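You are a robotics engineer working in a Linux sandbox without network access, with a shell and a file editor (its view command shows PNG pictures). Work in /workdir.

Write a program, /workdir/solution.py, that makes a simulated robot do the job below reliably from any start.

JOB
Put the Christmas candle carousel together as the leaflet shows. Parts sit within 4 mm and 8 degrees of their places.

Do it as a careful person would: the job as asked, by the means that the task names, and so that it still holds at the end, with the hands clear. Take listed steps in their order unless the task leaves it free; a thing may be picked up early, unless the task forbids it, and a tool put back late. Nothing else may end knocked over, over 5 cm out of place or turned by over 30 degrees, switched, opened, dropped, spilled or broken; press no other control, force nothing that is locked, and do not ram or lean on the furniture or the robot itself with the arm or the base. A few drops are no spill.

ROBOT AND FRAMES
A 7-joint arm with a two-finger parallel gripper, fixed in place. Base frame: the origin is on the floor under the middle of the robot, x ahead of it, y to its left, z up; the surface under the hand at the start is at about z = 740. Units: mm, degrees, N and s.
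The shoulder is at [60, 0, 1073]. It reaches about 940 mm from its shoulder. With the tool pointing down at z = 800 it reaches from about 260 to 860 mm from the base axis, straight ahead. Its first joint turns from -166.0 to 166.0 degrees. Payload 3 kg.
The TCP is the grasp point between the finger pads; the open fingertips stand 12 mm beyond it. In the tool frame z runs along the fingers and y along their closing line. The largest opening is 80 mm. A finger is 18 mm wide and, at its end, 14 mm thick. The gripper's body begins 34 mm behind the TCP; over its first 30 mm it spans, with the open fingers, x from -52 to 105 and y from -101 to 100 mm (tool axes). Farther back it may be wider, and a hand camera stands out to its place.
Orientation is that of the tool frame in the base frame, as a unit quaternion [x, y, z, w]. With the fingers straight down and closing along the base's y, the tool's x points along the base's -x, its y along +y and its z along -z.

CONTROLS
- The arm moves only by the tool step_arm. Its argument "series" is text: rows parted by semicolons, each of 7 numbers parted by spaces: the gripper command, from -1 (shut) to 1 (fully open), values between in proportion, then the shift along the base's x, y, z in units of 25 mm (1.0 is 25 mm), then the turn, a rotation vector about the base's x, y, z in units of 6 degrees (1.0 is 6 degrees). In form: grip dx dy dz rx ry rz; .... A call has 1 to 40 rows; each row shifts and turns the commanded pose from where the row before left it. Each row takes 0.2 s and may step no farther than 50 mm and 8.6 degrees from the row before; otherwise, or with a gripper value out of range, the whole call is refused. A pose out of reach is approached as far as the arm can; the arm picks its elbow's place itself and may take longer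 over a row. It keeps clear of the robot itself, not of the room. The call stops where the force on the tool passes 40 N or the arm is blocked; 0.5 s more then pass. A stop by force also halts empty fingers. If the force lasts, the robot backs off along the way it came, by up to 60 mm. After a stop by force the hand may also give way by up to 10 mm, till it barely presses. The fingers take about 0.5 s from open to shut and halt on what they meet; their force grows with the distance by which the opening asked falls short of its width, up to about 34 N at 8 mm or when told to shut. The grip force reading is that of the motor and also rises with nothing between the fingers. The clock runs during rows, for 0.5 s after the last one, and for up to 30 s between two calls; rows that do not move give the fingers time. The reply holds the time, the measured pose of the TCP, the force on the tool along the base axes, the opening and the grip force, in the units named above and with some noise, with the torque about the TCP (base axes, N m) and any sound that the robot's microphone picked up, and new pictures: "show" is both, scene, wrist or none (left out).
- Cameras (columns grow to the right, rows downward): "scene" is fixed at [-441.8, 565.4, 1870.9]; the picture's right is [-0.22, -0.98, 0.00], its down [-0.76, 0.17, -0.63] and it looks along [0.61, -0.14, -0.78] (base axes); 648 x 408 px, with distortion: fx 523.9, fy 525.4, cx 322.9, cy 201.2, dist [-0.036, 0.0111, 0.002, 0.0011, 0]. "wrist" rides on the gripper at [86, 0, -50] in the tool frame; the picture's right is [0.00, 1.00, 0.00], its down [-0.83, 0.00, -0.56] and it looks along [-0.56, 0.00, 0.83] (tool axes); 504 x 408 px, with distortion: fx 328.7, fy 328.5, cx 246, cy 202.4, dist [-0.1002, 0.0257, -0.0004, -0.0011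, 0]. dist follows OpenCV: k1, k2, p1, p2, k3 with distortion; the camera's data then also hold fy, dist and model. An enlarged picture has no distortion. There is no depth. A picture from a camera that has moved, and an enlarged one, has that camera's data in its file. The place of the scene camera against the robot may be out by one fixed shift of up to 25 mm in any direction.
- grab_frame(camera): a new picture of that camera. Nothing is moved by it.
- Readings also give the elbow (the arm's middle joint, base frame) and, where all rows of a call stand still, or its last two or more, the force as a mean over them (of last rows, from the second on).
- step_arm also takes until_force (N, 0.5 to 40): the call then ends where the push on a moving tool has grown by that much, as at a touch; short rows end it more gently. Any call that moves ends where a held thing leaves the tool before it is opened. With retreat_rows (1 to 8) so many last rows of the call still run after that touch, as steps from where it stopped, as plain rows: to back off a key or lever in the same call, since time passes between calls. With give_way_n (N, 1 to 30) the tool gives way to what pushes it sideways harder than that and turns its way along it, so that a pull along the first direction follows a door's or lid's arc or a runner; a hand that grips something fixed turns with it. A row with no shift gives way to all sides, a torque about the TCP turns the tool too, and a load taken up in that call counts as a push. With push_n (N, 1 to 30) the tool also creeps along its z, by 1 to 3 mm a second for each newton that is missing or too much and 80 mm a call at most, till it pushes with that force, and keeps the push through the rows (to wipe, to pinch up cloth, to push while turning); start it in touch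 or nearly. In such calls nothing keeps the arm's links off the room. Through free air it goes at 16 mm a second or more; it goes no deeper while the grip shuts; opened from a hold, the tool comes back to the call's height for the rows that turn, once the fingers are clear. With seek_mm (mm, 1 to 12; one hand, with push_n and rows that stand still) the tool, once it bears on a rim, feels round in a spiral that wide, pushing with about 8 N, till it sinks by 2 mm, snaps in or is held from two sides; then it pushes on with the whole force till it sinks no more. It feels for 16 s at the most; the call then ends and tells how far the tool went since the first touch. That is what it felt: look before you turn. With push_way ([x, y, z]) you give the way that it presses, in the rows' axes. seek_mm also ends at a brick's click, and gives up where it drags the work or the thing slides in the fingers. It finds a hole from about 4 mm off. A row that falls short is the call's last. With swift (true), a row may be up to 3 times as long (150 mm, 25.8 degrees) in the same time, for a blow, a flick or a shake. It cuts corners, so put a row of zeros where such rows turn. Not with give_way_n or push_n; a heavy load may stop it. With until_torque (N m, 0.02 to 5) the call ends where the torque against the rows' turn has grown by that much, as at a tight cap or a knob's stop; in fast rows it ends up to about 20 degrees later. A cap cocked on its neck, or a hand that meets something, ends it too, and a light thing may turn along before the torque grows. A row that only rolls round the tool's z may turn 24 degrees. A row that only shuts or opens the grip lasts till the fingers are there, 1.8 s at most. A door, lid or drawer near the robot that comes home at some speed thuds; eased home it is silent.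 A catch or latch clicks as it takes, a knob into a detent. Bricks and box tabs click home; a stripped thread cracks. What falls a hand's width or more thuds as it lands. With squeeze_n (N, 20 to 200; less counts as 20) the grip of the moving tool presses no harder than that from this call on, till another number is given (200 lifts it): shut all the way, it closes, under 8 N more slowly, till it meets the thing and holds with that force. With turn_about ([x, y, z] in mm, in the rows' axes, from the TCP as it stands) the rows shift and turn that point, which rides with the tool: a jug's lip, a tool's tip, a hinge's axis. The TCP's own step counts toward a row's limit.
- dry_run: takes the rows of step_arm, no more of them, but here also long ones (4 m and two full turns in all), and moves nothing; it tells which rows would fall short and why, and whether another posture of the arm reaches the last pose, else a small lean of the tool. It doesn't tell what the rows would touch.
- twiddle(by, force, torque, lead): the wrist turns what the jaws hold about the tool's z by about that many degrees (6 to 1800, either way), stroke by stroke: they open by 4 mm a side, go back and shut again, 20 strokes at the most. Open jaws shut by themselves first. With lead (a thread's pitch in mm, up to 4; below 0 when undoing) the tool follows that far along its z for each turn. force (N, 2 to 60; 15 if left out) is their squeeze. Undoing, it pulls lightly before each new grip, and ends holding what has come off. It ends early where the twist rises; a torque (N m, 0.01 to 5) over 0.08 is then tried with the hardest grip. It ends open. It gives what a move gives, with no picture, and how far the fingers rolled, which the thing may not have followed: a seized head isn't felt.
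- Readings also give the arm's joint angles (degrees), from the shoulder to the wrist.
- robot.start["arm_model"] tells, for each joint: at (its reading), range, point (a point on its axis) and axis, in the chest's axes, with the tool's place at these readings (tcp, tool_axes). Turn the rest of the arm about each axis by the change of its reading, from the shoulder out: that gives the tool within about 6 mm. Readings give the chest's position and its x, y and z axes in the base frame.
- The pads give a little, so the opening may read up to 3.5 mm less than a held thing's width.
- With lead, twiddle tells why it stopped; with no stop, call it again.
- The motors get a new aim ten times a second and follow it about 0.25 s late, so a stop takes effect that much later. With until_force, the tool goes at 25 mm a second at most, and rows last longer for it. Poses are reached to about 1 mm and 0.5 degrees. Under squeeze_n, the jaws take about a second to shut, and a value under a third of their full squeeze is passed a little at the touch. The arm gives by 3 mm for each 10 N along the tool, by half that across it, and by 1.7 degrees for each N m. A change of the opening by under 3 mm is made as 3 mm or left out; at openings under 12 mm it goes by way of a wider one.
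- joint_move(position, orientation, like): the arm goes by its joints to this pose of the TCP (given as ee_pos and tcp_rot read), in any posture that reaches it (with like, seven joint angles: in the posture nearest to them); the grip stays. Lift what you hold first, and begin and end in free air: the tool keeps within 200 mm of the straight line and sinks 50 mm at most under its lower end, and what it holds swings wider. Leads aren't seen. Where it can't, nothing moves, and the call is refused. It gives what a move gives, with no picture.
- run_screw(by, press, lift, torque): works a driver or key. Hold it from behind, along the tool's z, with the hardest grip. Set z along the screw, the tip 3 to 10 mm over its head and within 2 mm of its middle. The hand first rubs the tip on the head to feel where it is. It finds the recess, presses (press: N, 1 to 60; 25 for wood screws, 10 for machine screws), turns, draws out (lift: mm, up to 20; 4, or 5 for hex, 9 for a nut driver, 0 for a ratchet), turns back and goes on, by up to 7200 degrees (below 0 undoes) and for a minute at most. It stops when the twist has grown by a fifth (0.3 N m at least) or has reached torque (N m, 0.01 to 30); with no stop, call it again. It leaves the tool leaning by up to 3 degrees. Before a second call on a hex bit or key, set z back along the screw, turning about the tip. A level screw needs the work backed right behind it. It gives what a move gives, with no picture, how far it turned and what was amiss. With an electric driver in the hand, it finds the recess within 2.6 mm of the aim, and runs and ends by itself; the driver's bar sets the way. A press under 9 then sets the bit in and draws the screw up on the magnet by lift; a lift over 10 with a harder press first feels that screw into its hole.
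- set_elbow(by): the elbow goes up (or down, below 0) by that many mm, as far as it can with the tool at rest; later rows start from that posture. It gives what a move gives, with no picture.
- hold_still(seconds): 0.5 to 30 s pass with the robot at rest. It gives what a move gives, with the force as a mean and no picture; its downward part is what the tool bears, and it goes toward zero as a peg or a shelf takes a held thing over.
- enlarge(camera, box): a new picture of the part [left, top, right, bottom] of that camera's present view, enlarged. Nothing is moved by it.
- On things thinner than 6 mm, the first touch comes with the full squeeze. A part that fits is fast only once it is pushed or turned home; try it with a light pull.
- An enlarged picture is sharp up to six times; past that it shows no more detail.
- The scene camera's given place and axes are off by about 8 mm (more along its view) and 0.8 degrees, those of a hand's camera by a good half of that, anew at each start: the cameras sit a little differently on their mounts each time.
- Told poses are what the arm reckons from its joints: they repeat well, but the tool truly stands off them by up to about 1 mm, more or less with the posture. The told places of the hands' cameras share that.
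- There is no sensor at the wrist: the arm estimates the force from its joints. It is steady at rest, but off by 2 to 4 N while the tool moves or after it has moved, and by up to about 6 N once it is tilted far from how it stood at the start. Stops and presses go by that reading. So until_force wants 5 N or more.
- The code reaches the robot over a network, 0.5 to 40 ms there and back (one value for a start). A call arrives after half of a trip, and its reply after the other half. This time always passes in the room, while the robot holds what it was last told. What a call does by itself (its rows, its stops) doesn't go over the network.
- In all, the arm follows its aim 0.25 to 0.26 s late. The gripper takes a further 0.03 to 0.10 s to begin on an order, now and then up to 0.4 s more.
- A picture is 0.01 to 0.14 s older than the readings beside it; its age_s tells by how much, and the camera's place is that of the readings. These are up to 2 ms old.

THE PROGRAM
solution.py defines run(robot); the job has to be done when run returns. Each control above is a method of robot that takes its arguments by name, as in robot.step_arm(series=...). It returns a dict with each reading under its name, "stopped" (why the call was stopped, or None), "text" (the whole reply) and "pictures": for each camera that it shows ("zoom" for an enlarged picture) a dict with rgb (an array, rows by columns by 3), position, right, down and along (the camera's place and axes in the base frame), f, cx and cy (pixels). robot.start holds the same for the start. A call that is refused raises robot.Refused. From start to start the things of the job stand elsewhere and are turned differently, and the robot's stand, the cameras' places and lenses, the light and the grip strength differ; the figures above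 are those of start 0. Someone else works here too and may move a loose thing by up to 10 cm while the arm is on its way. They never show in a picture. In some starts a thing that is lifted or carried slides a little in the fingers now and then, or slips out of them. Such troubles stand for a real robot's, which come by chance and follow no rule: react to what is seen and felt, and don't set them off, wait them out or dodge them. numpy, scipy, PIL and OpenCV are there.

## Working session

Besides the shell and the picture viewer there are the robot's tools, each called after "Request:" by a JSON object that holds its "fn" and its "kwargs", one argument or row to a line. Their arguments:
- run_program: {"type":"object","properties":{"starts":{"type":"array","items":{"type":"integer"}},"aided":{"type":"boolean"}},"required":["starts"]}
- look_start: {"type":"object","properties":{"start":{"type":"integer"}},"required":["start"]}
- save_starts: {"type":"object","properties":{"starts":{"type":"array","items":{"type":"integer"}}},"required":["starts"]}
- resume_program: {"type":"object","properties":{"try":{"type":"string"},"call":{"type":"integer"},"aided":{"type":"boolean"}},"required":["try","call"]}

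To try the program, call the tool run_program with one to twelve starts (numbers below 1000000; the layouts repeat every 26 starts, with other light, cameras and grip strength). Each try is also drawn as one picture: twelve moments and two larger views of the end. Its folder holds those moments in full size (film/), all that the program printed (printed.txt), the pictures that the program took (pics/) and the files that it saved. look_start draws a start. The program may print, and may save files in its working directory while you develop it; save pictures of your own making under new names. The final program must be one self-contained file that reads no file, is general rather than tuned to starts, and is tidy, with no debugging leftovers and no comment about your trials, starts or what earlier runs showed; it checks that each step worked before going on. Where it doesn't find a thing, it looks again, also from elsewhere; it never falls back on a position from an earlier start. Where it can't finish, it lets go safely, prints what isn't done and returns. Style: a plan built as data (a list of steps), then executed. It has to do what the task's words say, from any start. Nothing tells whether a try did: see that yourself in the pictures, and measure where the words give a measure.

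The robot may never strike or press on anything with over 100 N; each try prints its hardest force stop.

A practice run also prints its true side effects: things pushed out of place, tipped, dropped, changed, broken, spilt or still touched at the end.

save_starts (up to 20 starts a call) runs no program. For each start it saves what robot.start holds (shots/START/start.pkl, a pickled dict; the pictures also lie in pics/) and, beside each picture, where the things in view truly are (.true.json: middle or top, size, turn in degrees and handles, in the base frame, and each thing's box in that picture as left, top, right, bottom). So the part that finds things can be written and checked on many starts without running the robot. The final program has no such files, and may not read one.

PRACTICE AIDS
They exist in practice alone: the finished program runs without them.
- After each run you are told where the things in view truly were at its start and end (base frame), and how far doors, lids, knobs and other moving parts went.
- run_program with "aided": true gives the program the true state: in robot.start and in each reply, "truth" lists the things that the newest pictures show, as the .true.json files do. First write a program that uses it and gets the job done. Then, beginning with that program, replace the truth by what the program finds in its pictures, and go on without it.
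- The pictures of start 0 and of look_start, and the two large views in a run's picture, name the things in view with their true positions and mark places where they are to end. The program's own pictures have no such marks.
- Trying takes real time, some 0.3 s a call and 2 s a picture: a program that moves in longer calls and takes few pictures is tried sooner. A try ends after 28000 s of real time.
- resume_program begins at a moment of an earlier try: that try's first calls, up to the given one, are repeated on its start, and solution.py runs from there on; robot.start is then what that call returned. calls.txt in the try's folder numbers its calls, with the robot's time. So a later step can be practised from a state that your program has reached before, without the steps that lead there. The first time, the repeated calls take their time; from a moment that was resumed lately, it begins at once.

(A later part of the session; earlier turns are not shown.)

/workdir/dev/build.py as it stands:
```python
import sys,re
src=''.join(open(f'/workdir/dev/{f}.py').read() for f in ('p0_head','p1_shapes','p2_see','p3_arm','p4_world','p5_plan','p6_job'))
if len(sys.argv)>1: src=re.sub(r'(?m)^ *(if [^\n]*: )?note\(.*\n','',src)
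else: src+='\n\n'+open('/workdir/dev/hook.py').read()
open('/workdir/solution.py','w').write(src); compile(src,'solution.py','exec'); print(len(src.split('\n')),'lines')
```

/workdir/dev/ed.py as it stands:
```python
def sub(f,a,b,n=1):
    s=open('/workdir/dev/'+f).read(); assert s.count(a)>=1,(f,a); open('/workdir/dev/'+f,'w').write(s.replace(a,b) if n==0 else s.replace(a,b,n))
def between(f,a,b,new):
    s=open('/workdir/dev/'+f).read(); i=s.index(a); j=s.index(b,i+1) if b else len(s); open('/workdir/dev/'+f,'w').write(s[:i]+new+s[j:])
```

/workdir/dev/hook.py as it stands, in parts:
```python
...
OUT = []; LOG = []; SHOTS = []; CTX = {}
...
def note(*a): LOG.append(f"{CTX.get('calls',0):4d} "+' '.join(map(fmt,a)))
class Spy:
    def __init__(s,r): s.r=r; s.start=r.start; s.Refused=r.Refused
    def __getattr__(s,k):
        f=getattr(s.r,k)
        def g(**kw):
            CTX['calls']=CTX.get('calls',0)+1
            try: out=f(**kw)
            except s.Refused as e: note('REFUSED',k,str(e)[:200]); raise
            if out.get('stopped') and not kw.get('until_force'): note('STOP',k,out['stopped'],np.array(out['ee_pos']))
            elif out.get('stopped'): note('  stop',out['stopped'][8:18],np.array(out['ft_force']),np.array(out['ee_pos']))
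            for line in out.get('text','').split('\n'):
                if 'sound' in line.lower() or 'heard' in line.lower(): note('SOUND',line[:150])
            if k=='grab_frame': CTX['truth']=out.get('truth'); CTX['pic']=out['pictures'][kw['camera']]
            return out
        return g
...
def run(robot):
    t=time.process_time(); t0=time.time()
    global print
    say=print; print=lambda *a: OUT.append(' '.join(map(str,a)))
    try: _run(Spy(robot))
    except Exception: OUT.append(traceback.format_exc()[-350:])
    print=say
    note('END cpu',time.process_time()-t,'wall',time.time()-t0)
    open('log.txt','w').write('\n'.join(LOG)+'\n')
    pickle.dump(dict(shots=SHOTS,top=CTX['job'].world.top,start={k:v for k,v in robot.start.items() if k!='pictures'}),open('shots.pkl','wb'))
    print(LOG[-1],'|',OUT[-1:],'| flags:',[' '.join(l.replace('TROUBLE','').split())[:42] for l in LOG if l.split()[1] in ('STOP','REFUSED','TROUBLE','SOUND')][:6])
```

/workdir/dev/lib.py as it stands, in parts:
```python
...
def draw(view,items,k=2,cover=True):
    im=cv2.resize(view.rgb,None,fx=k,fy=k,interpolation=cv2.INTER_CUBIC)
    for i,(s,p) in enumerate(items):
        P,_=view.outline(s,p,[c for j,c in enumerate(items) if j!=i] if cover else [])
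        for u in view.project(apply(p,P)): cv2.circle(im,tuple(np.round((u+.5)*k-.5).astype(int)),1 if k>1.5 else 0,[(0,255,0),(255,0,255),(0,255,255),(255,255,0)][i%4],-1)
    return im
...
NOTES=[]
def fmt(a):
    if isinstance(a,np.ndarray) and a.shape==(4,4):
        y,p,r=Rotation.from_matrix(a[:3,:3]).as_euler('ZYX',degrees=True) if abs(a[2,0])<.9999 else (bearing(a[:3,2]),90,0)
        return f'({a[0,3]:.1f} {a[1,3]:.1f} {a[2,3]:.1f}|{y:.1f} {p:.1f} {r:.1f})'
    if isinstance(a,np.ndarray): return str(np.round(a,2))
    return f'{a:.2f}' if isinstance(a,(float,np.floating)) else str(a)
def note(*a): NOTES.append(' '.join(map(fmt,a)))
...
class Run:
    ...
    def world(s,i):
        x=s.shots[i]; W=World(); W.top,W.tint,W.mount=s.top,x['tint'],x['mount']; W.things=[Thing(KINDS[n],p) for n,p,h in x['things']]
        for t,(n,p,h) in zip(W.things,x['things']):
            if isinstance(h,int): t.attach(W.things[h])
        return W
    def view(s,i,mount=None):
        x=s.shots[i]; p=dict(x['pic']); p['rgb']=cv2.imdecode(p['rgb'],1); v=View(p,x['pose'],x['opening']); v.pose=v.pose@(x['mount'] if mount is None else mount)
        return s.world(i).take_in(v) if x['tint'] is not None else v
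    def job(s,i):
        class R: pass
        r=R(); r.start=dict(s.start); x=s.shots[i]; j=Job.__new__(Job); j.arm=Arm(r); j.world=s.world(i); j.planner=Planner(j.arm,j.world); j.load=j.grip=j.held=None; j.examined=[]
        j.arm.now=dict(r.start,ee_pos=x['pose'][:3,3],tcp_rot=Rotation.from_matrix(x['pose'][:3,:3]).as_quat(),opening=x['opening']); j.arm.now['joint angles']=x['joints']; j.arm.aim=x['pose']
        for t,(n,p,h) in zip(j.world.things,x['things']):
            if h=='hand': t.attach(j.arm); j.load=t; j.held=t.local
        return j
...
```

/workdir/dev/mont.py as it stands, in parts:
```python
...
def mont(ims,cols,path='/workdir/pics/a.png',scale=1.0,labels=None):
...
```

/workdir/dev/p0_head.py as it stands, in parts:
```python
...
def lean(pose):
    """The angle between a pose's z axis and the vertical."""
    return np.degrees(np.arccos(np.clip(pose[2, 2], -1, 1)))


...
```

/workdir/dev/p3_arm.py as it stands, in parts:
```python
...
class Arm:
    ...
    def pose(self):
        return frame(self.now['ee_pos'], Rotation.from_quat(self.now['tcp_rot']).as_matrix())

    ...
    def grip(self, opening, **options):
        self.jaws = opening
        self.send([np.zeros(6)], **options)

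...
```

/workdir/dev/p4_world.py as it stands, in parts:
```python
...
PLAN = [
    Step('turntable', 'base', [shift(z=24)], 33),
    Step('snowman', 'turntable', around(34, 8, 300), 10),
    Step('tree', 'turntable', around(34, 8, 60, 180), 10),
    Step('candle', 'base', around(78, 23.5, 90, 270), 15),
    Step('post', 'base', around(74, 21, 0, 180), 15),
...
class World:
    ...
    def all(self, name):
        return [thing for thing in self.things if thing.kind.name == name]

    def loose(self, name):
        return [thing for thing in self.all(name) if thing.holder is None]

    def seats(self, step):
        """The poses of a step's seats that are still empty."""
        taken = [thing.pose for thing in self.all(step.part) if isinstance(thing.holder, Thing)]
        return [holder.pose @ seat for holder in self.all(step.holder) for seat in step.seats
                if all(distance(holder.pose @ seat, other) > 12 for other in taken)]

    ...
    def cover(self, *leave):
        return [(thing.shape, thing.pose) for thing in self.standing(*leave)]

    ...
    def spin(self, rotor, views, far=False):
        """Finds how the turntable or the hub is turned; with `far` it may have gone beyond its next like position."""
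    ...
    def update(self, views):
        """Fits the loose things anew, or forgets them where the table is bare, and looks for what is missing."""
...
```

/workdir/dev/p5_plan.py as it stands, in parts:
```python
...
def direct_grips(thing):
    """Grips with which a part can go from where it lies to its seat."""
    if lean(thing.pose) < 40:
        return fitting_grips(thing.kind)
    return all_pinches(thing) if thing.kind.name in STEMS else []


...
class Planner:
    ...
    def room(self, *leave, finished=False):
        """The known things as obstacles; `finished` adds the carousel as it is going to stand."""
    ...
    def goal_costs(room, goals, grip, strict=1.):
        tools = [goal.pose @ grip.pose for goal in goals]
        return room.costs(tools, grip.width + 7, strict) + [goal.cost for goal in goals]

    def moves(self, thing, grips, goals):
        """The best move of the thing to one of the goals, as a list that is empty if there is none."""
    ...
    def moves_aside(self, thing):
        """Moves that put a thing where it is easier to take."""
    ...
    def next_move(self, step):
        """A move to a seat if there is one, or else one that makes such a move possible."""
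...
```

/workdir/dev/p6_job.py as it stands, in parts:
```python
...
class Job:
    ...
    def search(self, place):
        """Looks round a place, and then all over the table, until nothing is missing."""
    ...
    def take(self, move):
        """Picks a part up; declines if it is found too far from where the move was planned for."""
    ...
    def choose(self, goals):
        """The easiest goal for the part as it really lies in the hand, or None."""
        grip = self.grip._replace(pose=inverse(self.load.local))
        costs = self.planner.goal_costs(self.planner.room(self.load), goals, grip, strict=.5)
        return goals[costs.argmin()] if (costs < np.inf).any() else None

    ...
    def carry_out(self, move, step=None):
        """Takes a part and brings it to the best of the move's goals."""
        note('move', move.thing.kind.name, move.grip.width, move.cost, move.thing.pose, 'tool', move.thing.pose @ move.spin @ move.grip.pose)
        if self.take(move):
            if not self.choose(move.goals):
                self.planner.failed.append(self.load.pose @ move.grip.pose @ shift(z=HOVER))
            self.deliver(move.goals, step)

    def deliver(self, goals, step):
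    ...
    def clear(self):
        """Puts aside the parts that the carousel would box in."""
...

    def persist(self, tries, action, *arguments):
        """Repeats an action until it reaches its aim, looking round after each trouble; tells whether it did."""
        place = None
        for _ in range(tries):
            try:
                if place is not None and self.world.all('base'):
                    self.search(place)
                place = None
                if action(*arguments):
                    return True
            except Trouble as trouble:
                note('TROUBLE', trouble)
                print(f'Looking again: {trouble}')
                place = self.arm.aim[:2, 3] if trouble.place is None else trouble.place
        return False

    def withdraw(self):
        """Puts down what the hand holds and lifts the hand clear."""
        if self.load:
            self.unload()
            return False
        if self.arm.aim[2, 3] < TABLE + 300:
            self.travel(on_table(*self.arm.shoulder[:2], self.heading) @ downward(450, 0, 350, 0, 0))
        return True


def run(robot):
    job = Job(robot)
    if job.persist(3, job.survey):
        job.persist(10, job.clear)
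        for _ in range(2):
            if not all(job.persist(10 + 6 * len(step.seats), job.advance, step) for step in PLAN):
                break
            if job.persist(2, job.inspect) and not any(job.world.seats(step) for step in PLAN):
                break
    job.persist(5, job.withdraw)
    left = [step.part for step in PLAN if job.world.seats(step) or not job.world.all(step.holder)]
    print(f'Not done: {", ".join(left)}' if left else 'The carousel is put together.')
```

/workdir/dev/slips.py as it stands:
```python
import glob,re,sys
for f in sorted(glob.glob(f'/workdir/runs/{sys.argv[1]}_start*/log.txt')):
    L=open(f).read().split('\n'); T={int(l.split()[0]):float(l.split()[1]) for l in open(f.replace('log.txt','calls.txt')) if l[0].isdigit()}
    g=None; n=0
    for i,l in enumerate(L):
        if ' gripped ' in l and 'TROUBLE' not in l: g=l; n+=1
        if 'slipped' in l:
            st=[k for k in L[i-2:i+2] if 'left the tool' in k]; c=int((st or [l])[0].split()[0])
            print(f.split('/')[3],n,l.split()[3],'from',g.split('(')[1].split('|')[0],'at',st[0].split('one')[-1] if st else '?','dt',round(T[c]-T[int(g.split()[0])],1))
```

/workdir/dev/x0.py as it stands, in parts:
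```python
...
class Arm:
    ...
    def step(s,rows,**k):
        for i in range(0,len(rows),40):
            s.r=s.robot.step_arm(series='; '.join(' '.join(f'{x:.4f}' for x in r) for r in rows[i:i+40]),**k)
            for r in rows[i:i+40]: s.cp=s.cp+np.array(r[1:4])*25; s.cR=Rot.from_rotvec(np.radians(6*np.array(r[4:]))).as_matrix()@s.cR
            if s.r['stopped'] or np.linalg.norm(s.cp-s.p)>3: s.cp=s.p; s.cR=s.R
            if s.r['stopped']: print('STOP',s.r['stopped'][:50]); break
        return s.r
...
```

```bash
cd /workdir/dev; cat > e1.py <<'E'
from ed import *
between('p6_job.py',"    def carry_out(self, move, step=None):","    def deliver(",'''    def carry_out(self, move, step=None):
        """Takes a part and brings it to the best of the move's goals."""
        tool = move.thing.pose @ move.spin @ move.grip.pose
        note('move', move.thing.kind.name, move.grip.width, move.cost, move.thing.pose, 'tool', tool)
        if self.take(move):
            if not self.choose(move.goals):
                self.planner.failed.append(tool)
            self.deliver(move.goals, step)

''')
E
python3 e1.py; python3 build.py; ls /workdir/runs | tail -30; ls /workdir/runs/024_start41; cat mont.py; grep -n "TROUBLE\|slid\|move " /workdir/runs/024_start41/log.txt | cut -c1-150 | head -30
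```

```text
1800 lines
019_start22
019_start23
019_start3
020_start12
020_start13
020_start14
020_start15
020_start16
020_start17
020_start18
020_start20
020_start21
020_start23
020_start24
020_start25
021_start17
022_start17
023_start17
024_start26
024_start28
024_start31
024_start33
024_start35
024_start37
024_start38
024_start40
024_start41
024_start48
024_start51
024_start64
calls.txt
film
film.png
log.txt
pics
printed.txt
shots.pkl
solution.py
import numpy as np, pickle, cv2, sys
def mont(ims,cols,path='/workdir/pics/a.png',scale=1.0,labels=None):
    h=max(i.shape[0] for i in ims); w=max(i.shape[1] for i in ims)
    rows=(len(ims)+cols-1)//cols
    out=np.zeros((rows*h,cols*w,3),np.uint8)
    for k,i in enumerate(ims):
        i=np.ascontiguousarray(i).copy()
        if labels: cv2.putText(i,str(labels[k]),(4,18),0,0.6,(255,255,0),2,cv2.LINE_AA)
        out[k//cols*h:k//cols*h+i.shape[0],k%cols*w:k%cols*w+i.shape[1]]=i
    if scale!=1: out=cv2.resize(out,None,fx=scale,fy=scale,interpolation=cv2.INTER_AREA if scale<1 else cv2.INTER_CUBIC)
    cv2.imwrite(path,out[...,::-1])
38:  46 move vane 8.80 10.57 (565.6 490.3 745.7|129.3 -9.5 -90.0) tool (576.1 496.4 757.2|-140.7 -0.0 170.5)
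46:  68 move vane 2.40 11.39 (636.0 280.8 745.7|36.9 -6.9 -79.9) tool (685.1 319.6 768.4|-133.0 -11.1 156.8)
51:  84   slid (1.3 2.9 -6.2|-5.3 -1.4 -15.5) 0.52
54:  89   slid (-0.1 -1.6 1.8|1.8 0.3 4.5) 0.53
56:  94 move vane 2.40 8.58 (820.8 326.1 745.7|-48.9 -9.5 -90.0) tool (864.4 280.5 769.8|-43.9 0.0 -152.4)
64: 118 move turntable 8 0.19 (352.0 613.9 740.0|88.6 0.0 0.0) tool (352.0 613.9 865.0|-61.4 0.0 180.0)
83: 143 move snowman 21 1.78 (466.8 222.9 740.0|0.0 0.0 0.0) tool (466.8 222.9 778.0|-150.0 -12.0 180.0)
102: 170 move tree 24 2.40 (233.8 693.9 740.0|0.0 0.0 0.0) tool (233.8 693.9 771.0|-90.0 -12.0 180.0)
107: 184 TROUBLE the tree slipped out of the fingers
108: 185 STOP joint_move the held thing left the tool; the commanded pose is now the measured one [233.8 693.3 841.1]
109: 185 TROUBLE the arm was stopped on its way
115: 195 move tree 24 2.54 (273.1 724.9 740.0|0.0 0.0 0.0) tool (273.1 724.9 771.0|-150.0 -12.0 180.0)
118: 199 TROUBLE the tree is not where it was
124: 209 move tree 24 2.53 (271.9 725.3 740.0|0.0 0.0 0.0) tool (271.9 725.3 771.0|-150.0 -12.0 180.0)
127: 213 TROUBLE the tree is not where it was
134: 223 move tree 24 2.91 (218.5 802.7 740.0|0.0 0.0 0.0) tool (218.5 802.7 771.0|60.0 -12.0 180.0)
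153: 250 TROUBLE no tree can be taken
158: 262 TROUBLE no tree can be taken
163: 271 TROUBLE no tree can be taken
168: 280 TROUBLE no tree can be taken
173: 289 TROUBLE no tree can be taken
178: 298 TROUBLE no tree can be taken
183: 307 TROUBLE no tree can be taken
188: 316 TROUBLE no tree can be taken
193: 325 TROUBLE no tree can be taken
198: 334 TROUBLE no tree can be taken
203: 343 TROUBLE no tree can be taken
208: 352 TROUBLE no tree can be taken
213: 361 TROUBLE no tree can be taken
218: 370 TROUBLE no tree can be taken
```

View /workdir/start0/pics/000_scene.png

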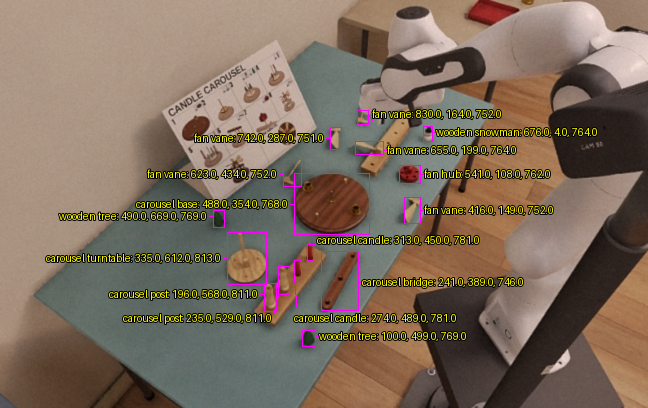

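```bash
cd /workdir/dev; ./lg 024_start41 170 260 | cut -c1-140 | head -40; cat > t.py <<'E'
from lib import *
r=Run('024_start41')
print([(i,s['call']) for i,s in enumerate(r.shots)][30:56])
E
python3 t.py
```

```text
#32  170   sight turntable (429.4 395.4 764.2|15.4 -0.4 0.0) 0.81 595
 170   sight snowman (453.1 371.9 772.1|-14.6 0.8 0.3) 0.72 192
 170   seat 0.67 1.05
 170   seat 0.67 1.05
 170   seat 0.67 1.05
 170 move tree 24 2.40 (233.8 693.9 740.0|0.0 0.0 0.0) tool (233.8 693.9 771.0|-90.0 -12.0 180.0)
#33  177   sight tree (233.6 693.5 740.0|0.0 0.0 0.0) 0.71 134
 180   gripped 22.20 (234.1 694.0 771.9|-90.0 -12.2 -180.0)
#34  184 TROUBLE the tree slipped out of the fingers
 185 STOP joint_move the held thing left the tool; the commanded pose is now the measured one [233.8 693.3 841.1]
 185 TROUBLE the arm was stopped on its way
#35 #36 #37  195 follow (428.2 395.3 740.2|134.7 0.0 0.0) 0.78 442
 195 move tree 24 2.54 (273.1 724.9 740.0|0.0 0.0 0.0) tool (273.1 724.9 771.0|-150.0 -12.0 180.0)
#38  199   sight tree (273.5 724.6 740.0|0.0 0.0 0.0) 0.34 134
 199 TROUBLE the tree is not where it was
#39 #40 #41  209 follow (428.0 395.6 740.2|135.4 0.0 0.0) 0.79 271
 209 move tree 24 2.53 (271.9 725.3 740.0|0.0 0.0 0.0) tool (271.9 725.3 771.0|-150.0 -12.0 180.0)
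#42  213   sight tree (267.4 725.5 740.0|0.0 0.0 0.0) 0.36 134
 213 TROUBLE the tree is not where it was
#43 #44 #45  223 follow (427.6 395.8 740.2|135.1 0.0 0.0) 0.72 264
 223 move tree 24 2.91 (218.5 802.7 740.0|0.0 0.0 0.0) tool (218.5 802.7 771.0|60.0 -12.0 180.0)
#46  227   sight tree (218.7 803.1 740.0|0.0 0.0 0.0) 0.76 135
 230   gripped 21.50 (218.8 803.0 772.1|59.9 -12.0 -179.9)
 234   sight tree (219.4 803.9 808.7|-119.6 1.6 1.6) 0.80 117
#47  240   sight tree (436.5 428.6 817.4|45.4 -0.1 -0.3) 0.83 116
#48  240   sight turntable (429.5 395.5 764.2|15.3 -0.2 0.1) 0.69 854
 243   sight tree (437.7 428.7 792.5|45.3 -0.1 -0.1) 0.85 117
#49  243   sight turntable (429.6 395.6 764.2|15.4 -0.7 0.3) 0.62 730
 245   inserted -0.17 [0 0] [-1.8  0.2  0.3] (437.4 428.6 805.9|-135.6 -9.5 -177.8)
#50  250   sight turntable (429.4 395.4 764.2|16.0 -0.2 0.1) 0.79 798
 250   sight tree (437.7 428.3 771.9|46.0 -0.4 0.4) 0.77 135
 250   seat 0.46 0.39
 250   seat 0.46 0.39
 250   seat 0.46 0.39
 250 TROUBLE no tree can be taken
#51 #52 
[(30, 160), (31, 163), (32, 170), (33, 177), (34, 184), (35, 189), (36, 192), (37, 195), (38, 199), (39, 203), (40, 206), (41, 209), (42, 213), (43, 217), (44, 220), (45, 223), (46, 227), (47, 234), (48, 240), (49, 243), (50, 250), (51, 256), (52, 259), (53, 262), (54, 265), (55, 268)]
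```

```bash
cd /workdir/dev; grep -n "TROUBLE" /workdir/runs/024_start31/log.txt | cut -c1-150 | head -5; grep -n "TROUBLE" /workdir/runs/024_start35/log.txt | cut -c1-150 | head; python3 slips.py '024*' | tail -20
```

```text
223: 351 TROUBLE the bridge slipped out of the fingers
255: 419 TROUBLE no bridge can be taken
304: 528 TROUBLE no bridge can be taken
309: 539 TROUBLE no bridge can be taken
314: 548 TROUBLE no bridge can be taken
46:  64 TROUBLE something has been moved
57:  78 TROUBLE something has been moved
135: 196 TROUBLE the tree slipped out of the fingers
153: 223 TROUBLE there is no place for the tree
168: 247 TROUBLE the tree is not where it was
299: 435 TROUBLE the hub slipped out of the fingers
335: 495 TROUBLE something has been moved
024_start31 12 bridge from 250.4 433.3 754.1 at  [249.8 433.  946. ] dt 4.7
024_start33 2 vane from 629.7 516.7 753.4 at  [629.9 516.3 779. ] dt 1.3
024_start35 5 tree from 390.4 685.3 771.6 at  [ 452.   585.6 1003.8] dt 6.7
024_start35 13 hub from 468.0 218.9 754.8 at  [467.8 219.2 905.4] dt 4.6
024_start41 6 tree from 234.1 694.0 771.9 at  [233.8 693.3 841.1] dt 3.7
```

```bash
cd /workdir/dev; cat > t.py <<'E'
from lib import *
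def refind(name,idx,drop,wi=None):
    r=Run(name); j=r.job(wi if wi is not None else idx[0]); W=j.world
    views=[r.view(i) for i in idx]
    t=time.time(); NOTES.clear(); ok=W.update(views); print(name,ok,round(time.time()-t,1),'s'); print('\n'.join(NOTES))
    return r,j,views
ims=[]
r,j,views=refind('024_start41',[35,36,37],'tree')
ims+=[draw(v,j.world.cover(),1)[::-1,::-1] for v in views]
NOTES.clear(); t=time.time()
for x in j.world.loose('tree'):
    print(fmt(x.pose),lean(x.pose))
    if lean(x.pose)>40:
        for m in j.planner.moves(x,direct_grips(x),j.planner.seats(PLAN[2]))+j.planner.moves_aside(x):
            c=j.planner.goal_costs(j.planner.room(m.thing),m.goals,m.grip); g=m.goals[c.argmin()]
            print(m.cost,fmt(x.pose@m.spin@m.grip.pose),m.grip.width,'->',fmt(g.pose),fmt(g.pose@m.grip.pose),time.time()-t)
r=Run('024_start31'); print([(i,s['call']) for i,s in enumerate(r.shots)][62:72])
r,j,views=refind('024_start31',[65,66,67],'bridge')
ims+=[draw(v,j.world.cover(),1)[::-1,::-1] for v in views]
t=time.time()
for x in j.world.loose('bridge'):
    print(fmt(x.pose),lean(x.pose))
    m=j.planner.next_move(PLAN[5]);c=j.planner.goal_costs(j.planner.room(m.thing),m.goals,m.grip); g=m.goals[c.argmin()]
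    print(m.cost,fmt(x.pose@m.spin@m.grip.pose),m.grip.width,'->',fmt(g.pose),fmt(g.pose@m.grip.pose),time.time()-t)
mont(ims,3)
E
python3 t.py 2>&1 | cut -c1-200
```

```text
024_start41 True 0.8 s
follow (428.2 395.3 740.2|134.7 0.0 0.0) 0.78 442
find tree (256.1 722.9 755.8|-168.9 81.6 -180.0) 0.70 1.09 3
(218.8 802.4 740.0|0.0 0.0 0.0) 0.0
(256.1 722.9 755.8|-168.9 81.6 -180.0) 98.4
0.7071228742197653 (286.2 728.8 757.3|11.1 0.0 180.0) 24 -> (382.3 648.8 756.1|60.0 81.6 180.0) (367.0 622.3 757.6|-120.0 0.0 180.0) 31.34952998161316
[(62, 338), (63, 342), (64, 349), (65, 355), (66, 358), (67, 361), (68, 364), (69, 367), (70, 370), (71, 373)]
024_start31 True 1.5 s
follow (544.0 360.8 739.9|136.4 0.0 0.0) 0.78 1192
find bridge (290.2 431.6 754.0|129.0 -0.0 90.0) 0.69 1.07 3
(290.2 431.6 754.0|129.0 0.0 90.0) 89.99999999999999
11.738519134165918 (294.9 435.3 767.0|-51.0 0.0 180.0) 12 -> (464.0 592.0 767.5|30.0 0.0 55.0) (462.7 594.2 781.6|-150.0 0.0 -145.0) 3.1468441486358643
```

View /workdir/pics/a.png

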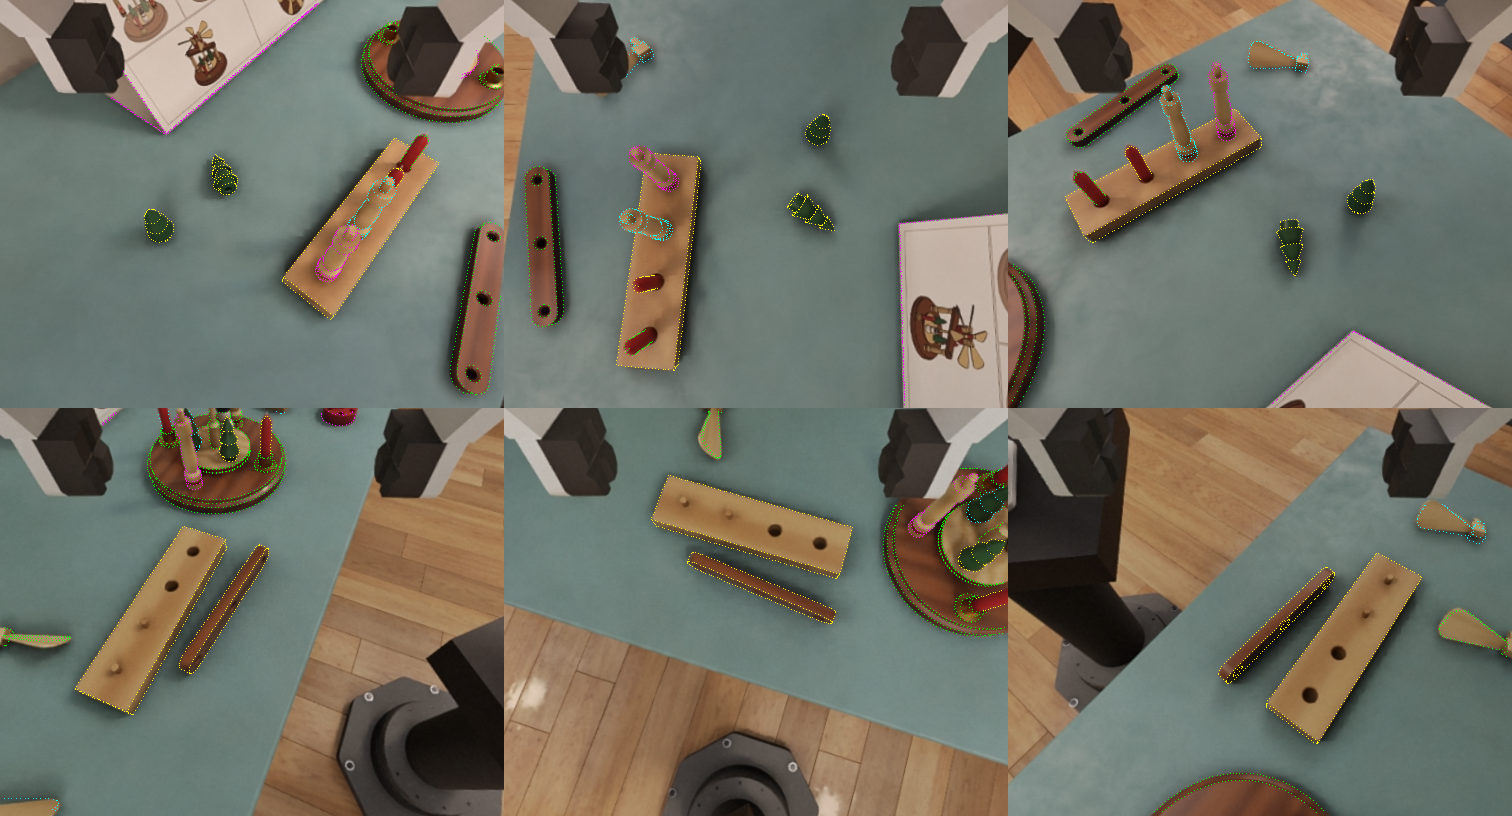

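```bash
cd /workdir/dev; cat > e1.py <<'E'
from ed import *
between('p6_job.py',"    def persist(self","    def withdraw(",'''    def persist(self, tries, action, *arguments):
        """Repeats an action until it reaches its aim, looking round after each trouble; tells whether it did."""
        place = None
        for _ in range(tries):
            try:
                if place is not None and self.world.all('base'):
                    self.search(place)
                place = None
                if action(*arguments):
                    return True
            except Trouble as trouble:
                note('TROUBLE', trouble)
                print(f'Looking again: {trouble}')
                place = next(spot for spot in (trouble.place, place, self.arm.aim[:2, 3]) if spot is not None)
        return False

''')
sub('p6_job.py',"job.persist(10 + 6 * len(step.seats), job.advance, step)","job.persist(14 + 8 * len(step.seats), job.advance, step)")
sub('p6_job.py',"job.persist(10, job.clear)","job.persist(14, job.clear)")
sub('hook.py',"            CTX['calls']=CTX.get('calls',0)+1\n","""            job=CTX.get('job'); held=job.load if job else None
            if held is not CTX.get('held'):
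                CTX['held']=held; CTX['fuse']=RNG.integers(1,9) if held and RNG.random()<DROPS.get(held.kind.name,0) and CTX.get('drops',0)<MOST else 0
            if held and CTX['fuse'] and k!='grab_frame':
                CTX['fuse']-=1
                if not CTX['fuse']:
                    CTX['drops']=CTX.get('drops',0)+1; CTX['calls']+=2
                    note('DROP',held.kind.name,held.pose)
                    s.r.step_arm(series=f'{min(1,(job.arm.opening+9)/40-1):.3f} 0 0 0 0 0 0'); s.r.step_arm(series='-1 0 0 0 0 0 0')
            CTX['calls']=CTX.get('calls',0)+1
""")
sub('hook.py',"class Spy:","""RNG=np.random.default_rng(); MOST=6
DROPS=dict(turntable=.3,snowman=.3,tree=.2,candle=.3,post=.3,bridge=.3,hub=.3,vane=.15)
class Spy:""")
sub('hook.py',"""    print(LOG[-1],'|',OUT[-1:],'| flags:',[' '.join(l.replace('TROUBLE','').split())[:42] for l in LOG if l.split()[1] in ('STOP','REFUSED','TROUBLE','SOUND')][:6])""",
"""    print(LOG[-1],'|',OUT[-1:],'| drops:',[l.split()[2] for l in LOG if l.split()[1]=='DROP'],'| troubles',sum(l.split()[1]=='TROUBLE' for l in LOG))""")
E
python3 e1.py; python3 build.py; (timeout 500 python3 dry.py "[12]" > d1.txt 2>&1 &) ; timeout 500 python3 dry.py "[25]"; sleep 20; cat d1.txt; ./lg 024_start35 600 700 | grep -v sight | head -20
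```

```text
1811 lines
25 20 42 s: Ev*9:13/0 Ev*2:8/28 t24:10/56
12 20 46 s: Ev*2:9/28 Ev^18:11/17 Ev*9:21/36
 602 move vane 9.40 0.78 (644.7 180.2 754.4|47.7 0.0 -28.0) tool (637.7 189.3 775.6|-132.3 0.0 -152.0)
 611   gripped 9.50 (639.0 187.9 776.0|-126.2 -0.1 -152.1)
 625   inserted -0.14 [0 0] [ 0.1 -0.1  0.3] (542.7 406.0 935.0|-102.8 0.3 -179.2)
 630   seat 0.39 3.04
 630   seat 0.39 3.04
 630   seat 0.39 3.04
 630 move vane 32 6.55 (553.6 135.0 746.0|-74.2 -9.4 -90.1) tool (555.8 134.6 753.6|-74.2 0.0 179.9)
 638   gripped 31.30 (555.9 133.9 754.2|-74.2 -0.2 -179.9)
#126  652 move vane 9.40 2.79 (847.4 40.4 754.4|127.7 0.0 -28.0) tool (837.2 35.1 775.6|127.7 0.0 152.0)
 659   gripped 9.20 (839.0 36.4 776.3|131.5 -0.1 152.1)
#128  663 unload (847.4 40.4 755.1|127.7 0.0 -28.0)
#129  673 move vane 9.40 2.79 (847.4 40.4 754.4|127.7 0.0 -28.0) tool (837.2 35.1 775.6|127.7 0.0 152.0)
 680   gripped 9.20 (838.4 35.8 776.1|127.3 -0.1 152.2)
#131  684 unload (850.4 41.0 755.1|127.7 0.0 -28.0)
#132  694 move vane 9.40 2.78 (850.4 41.0 754.4|127.7 0.0 -28.0) tool (840.2 35.7 775.6|127.7 0.0 152.0)
```

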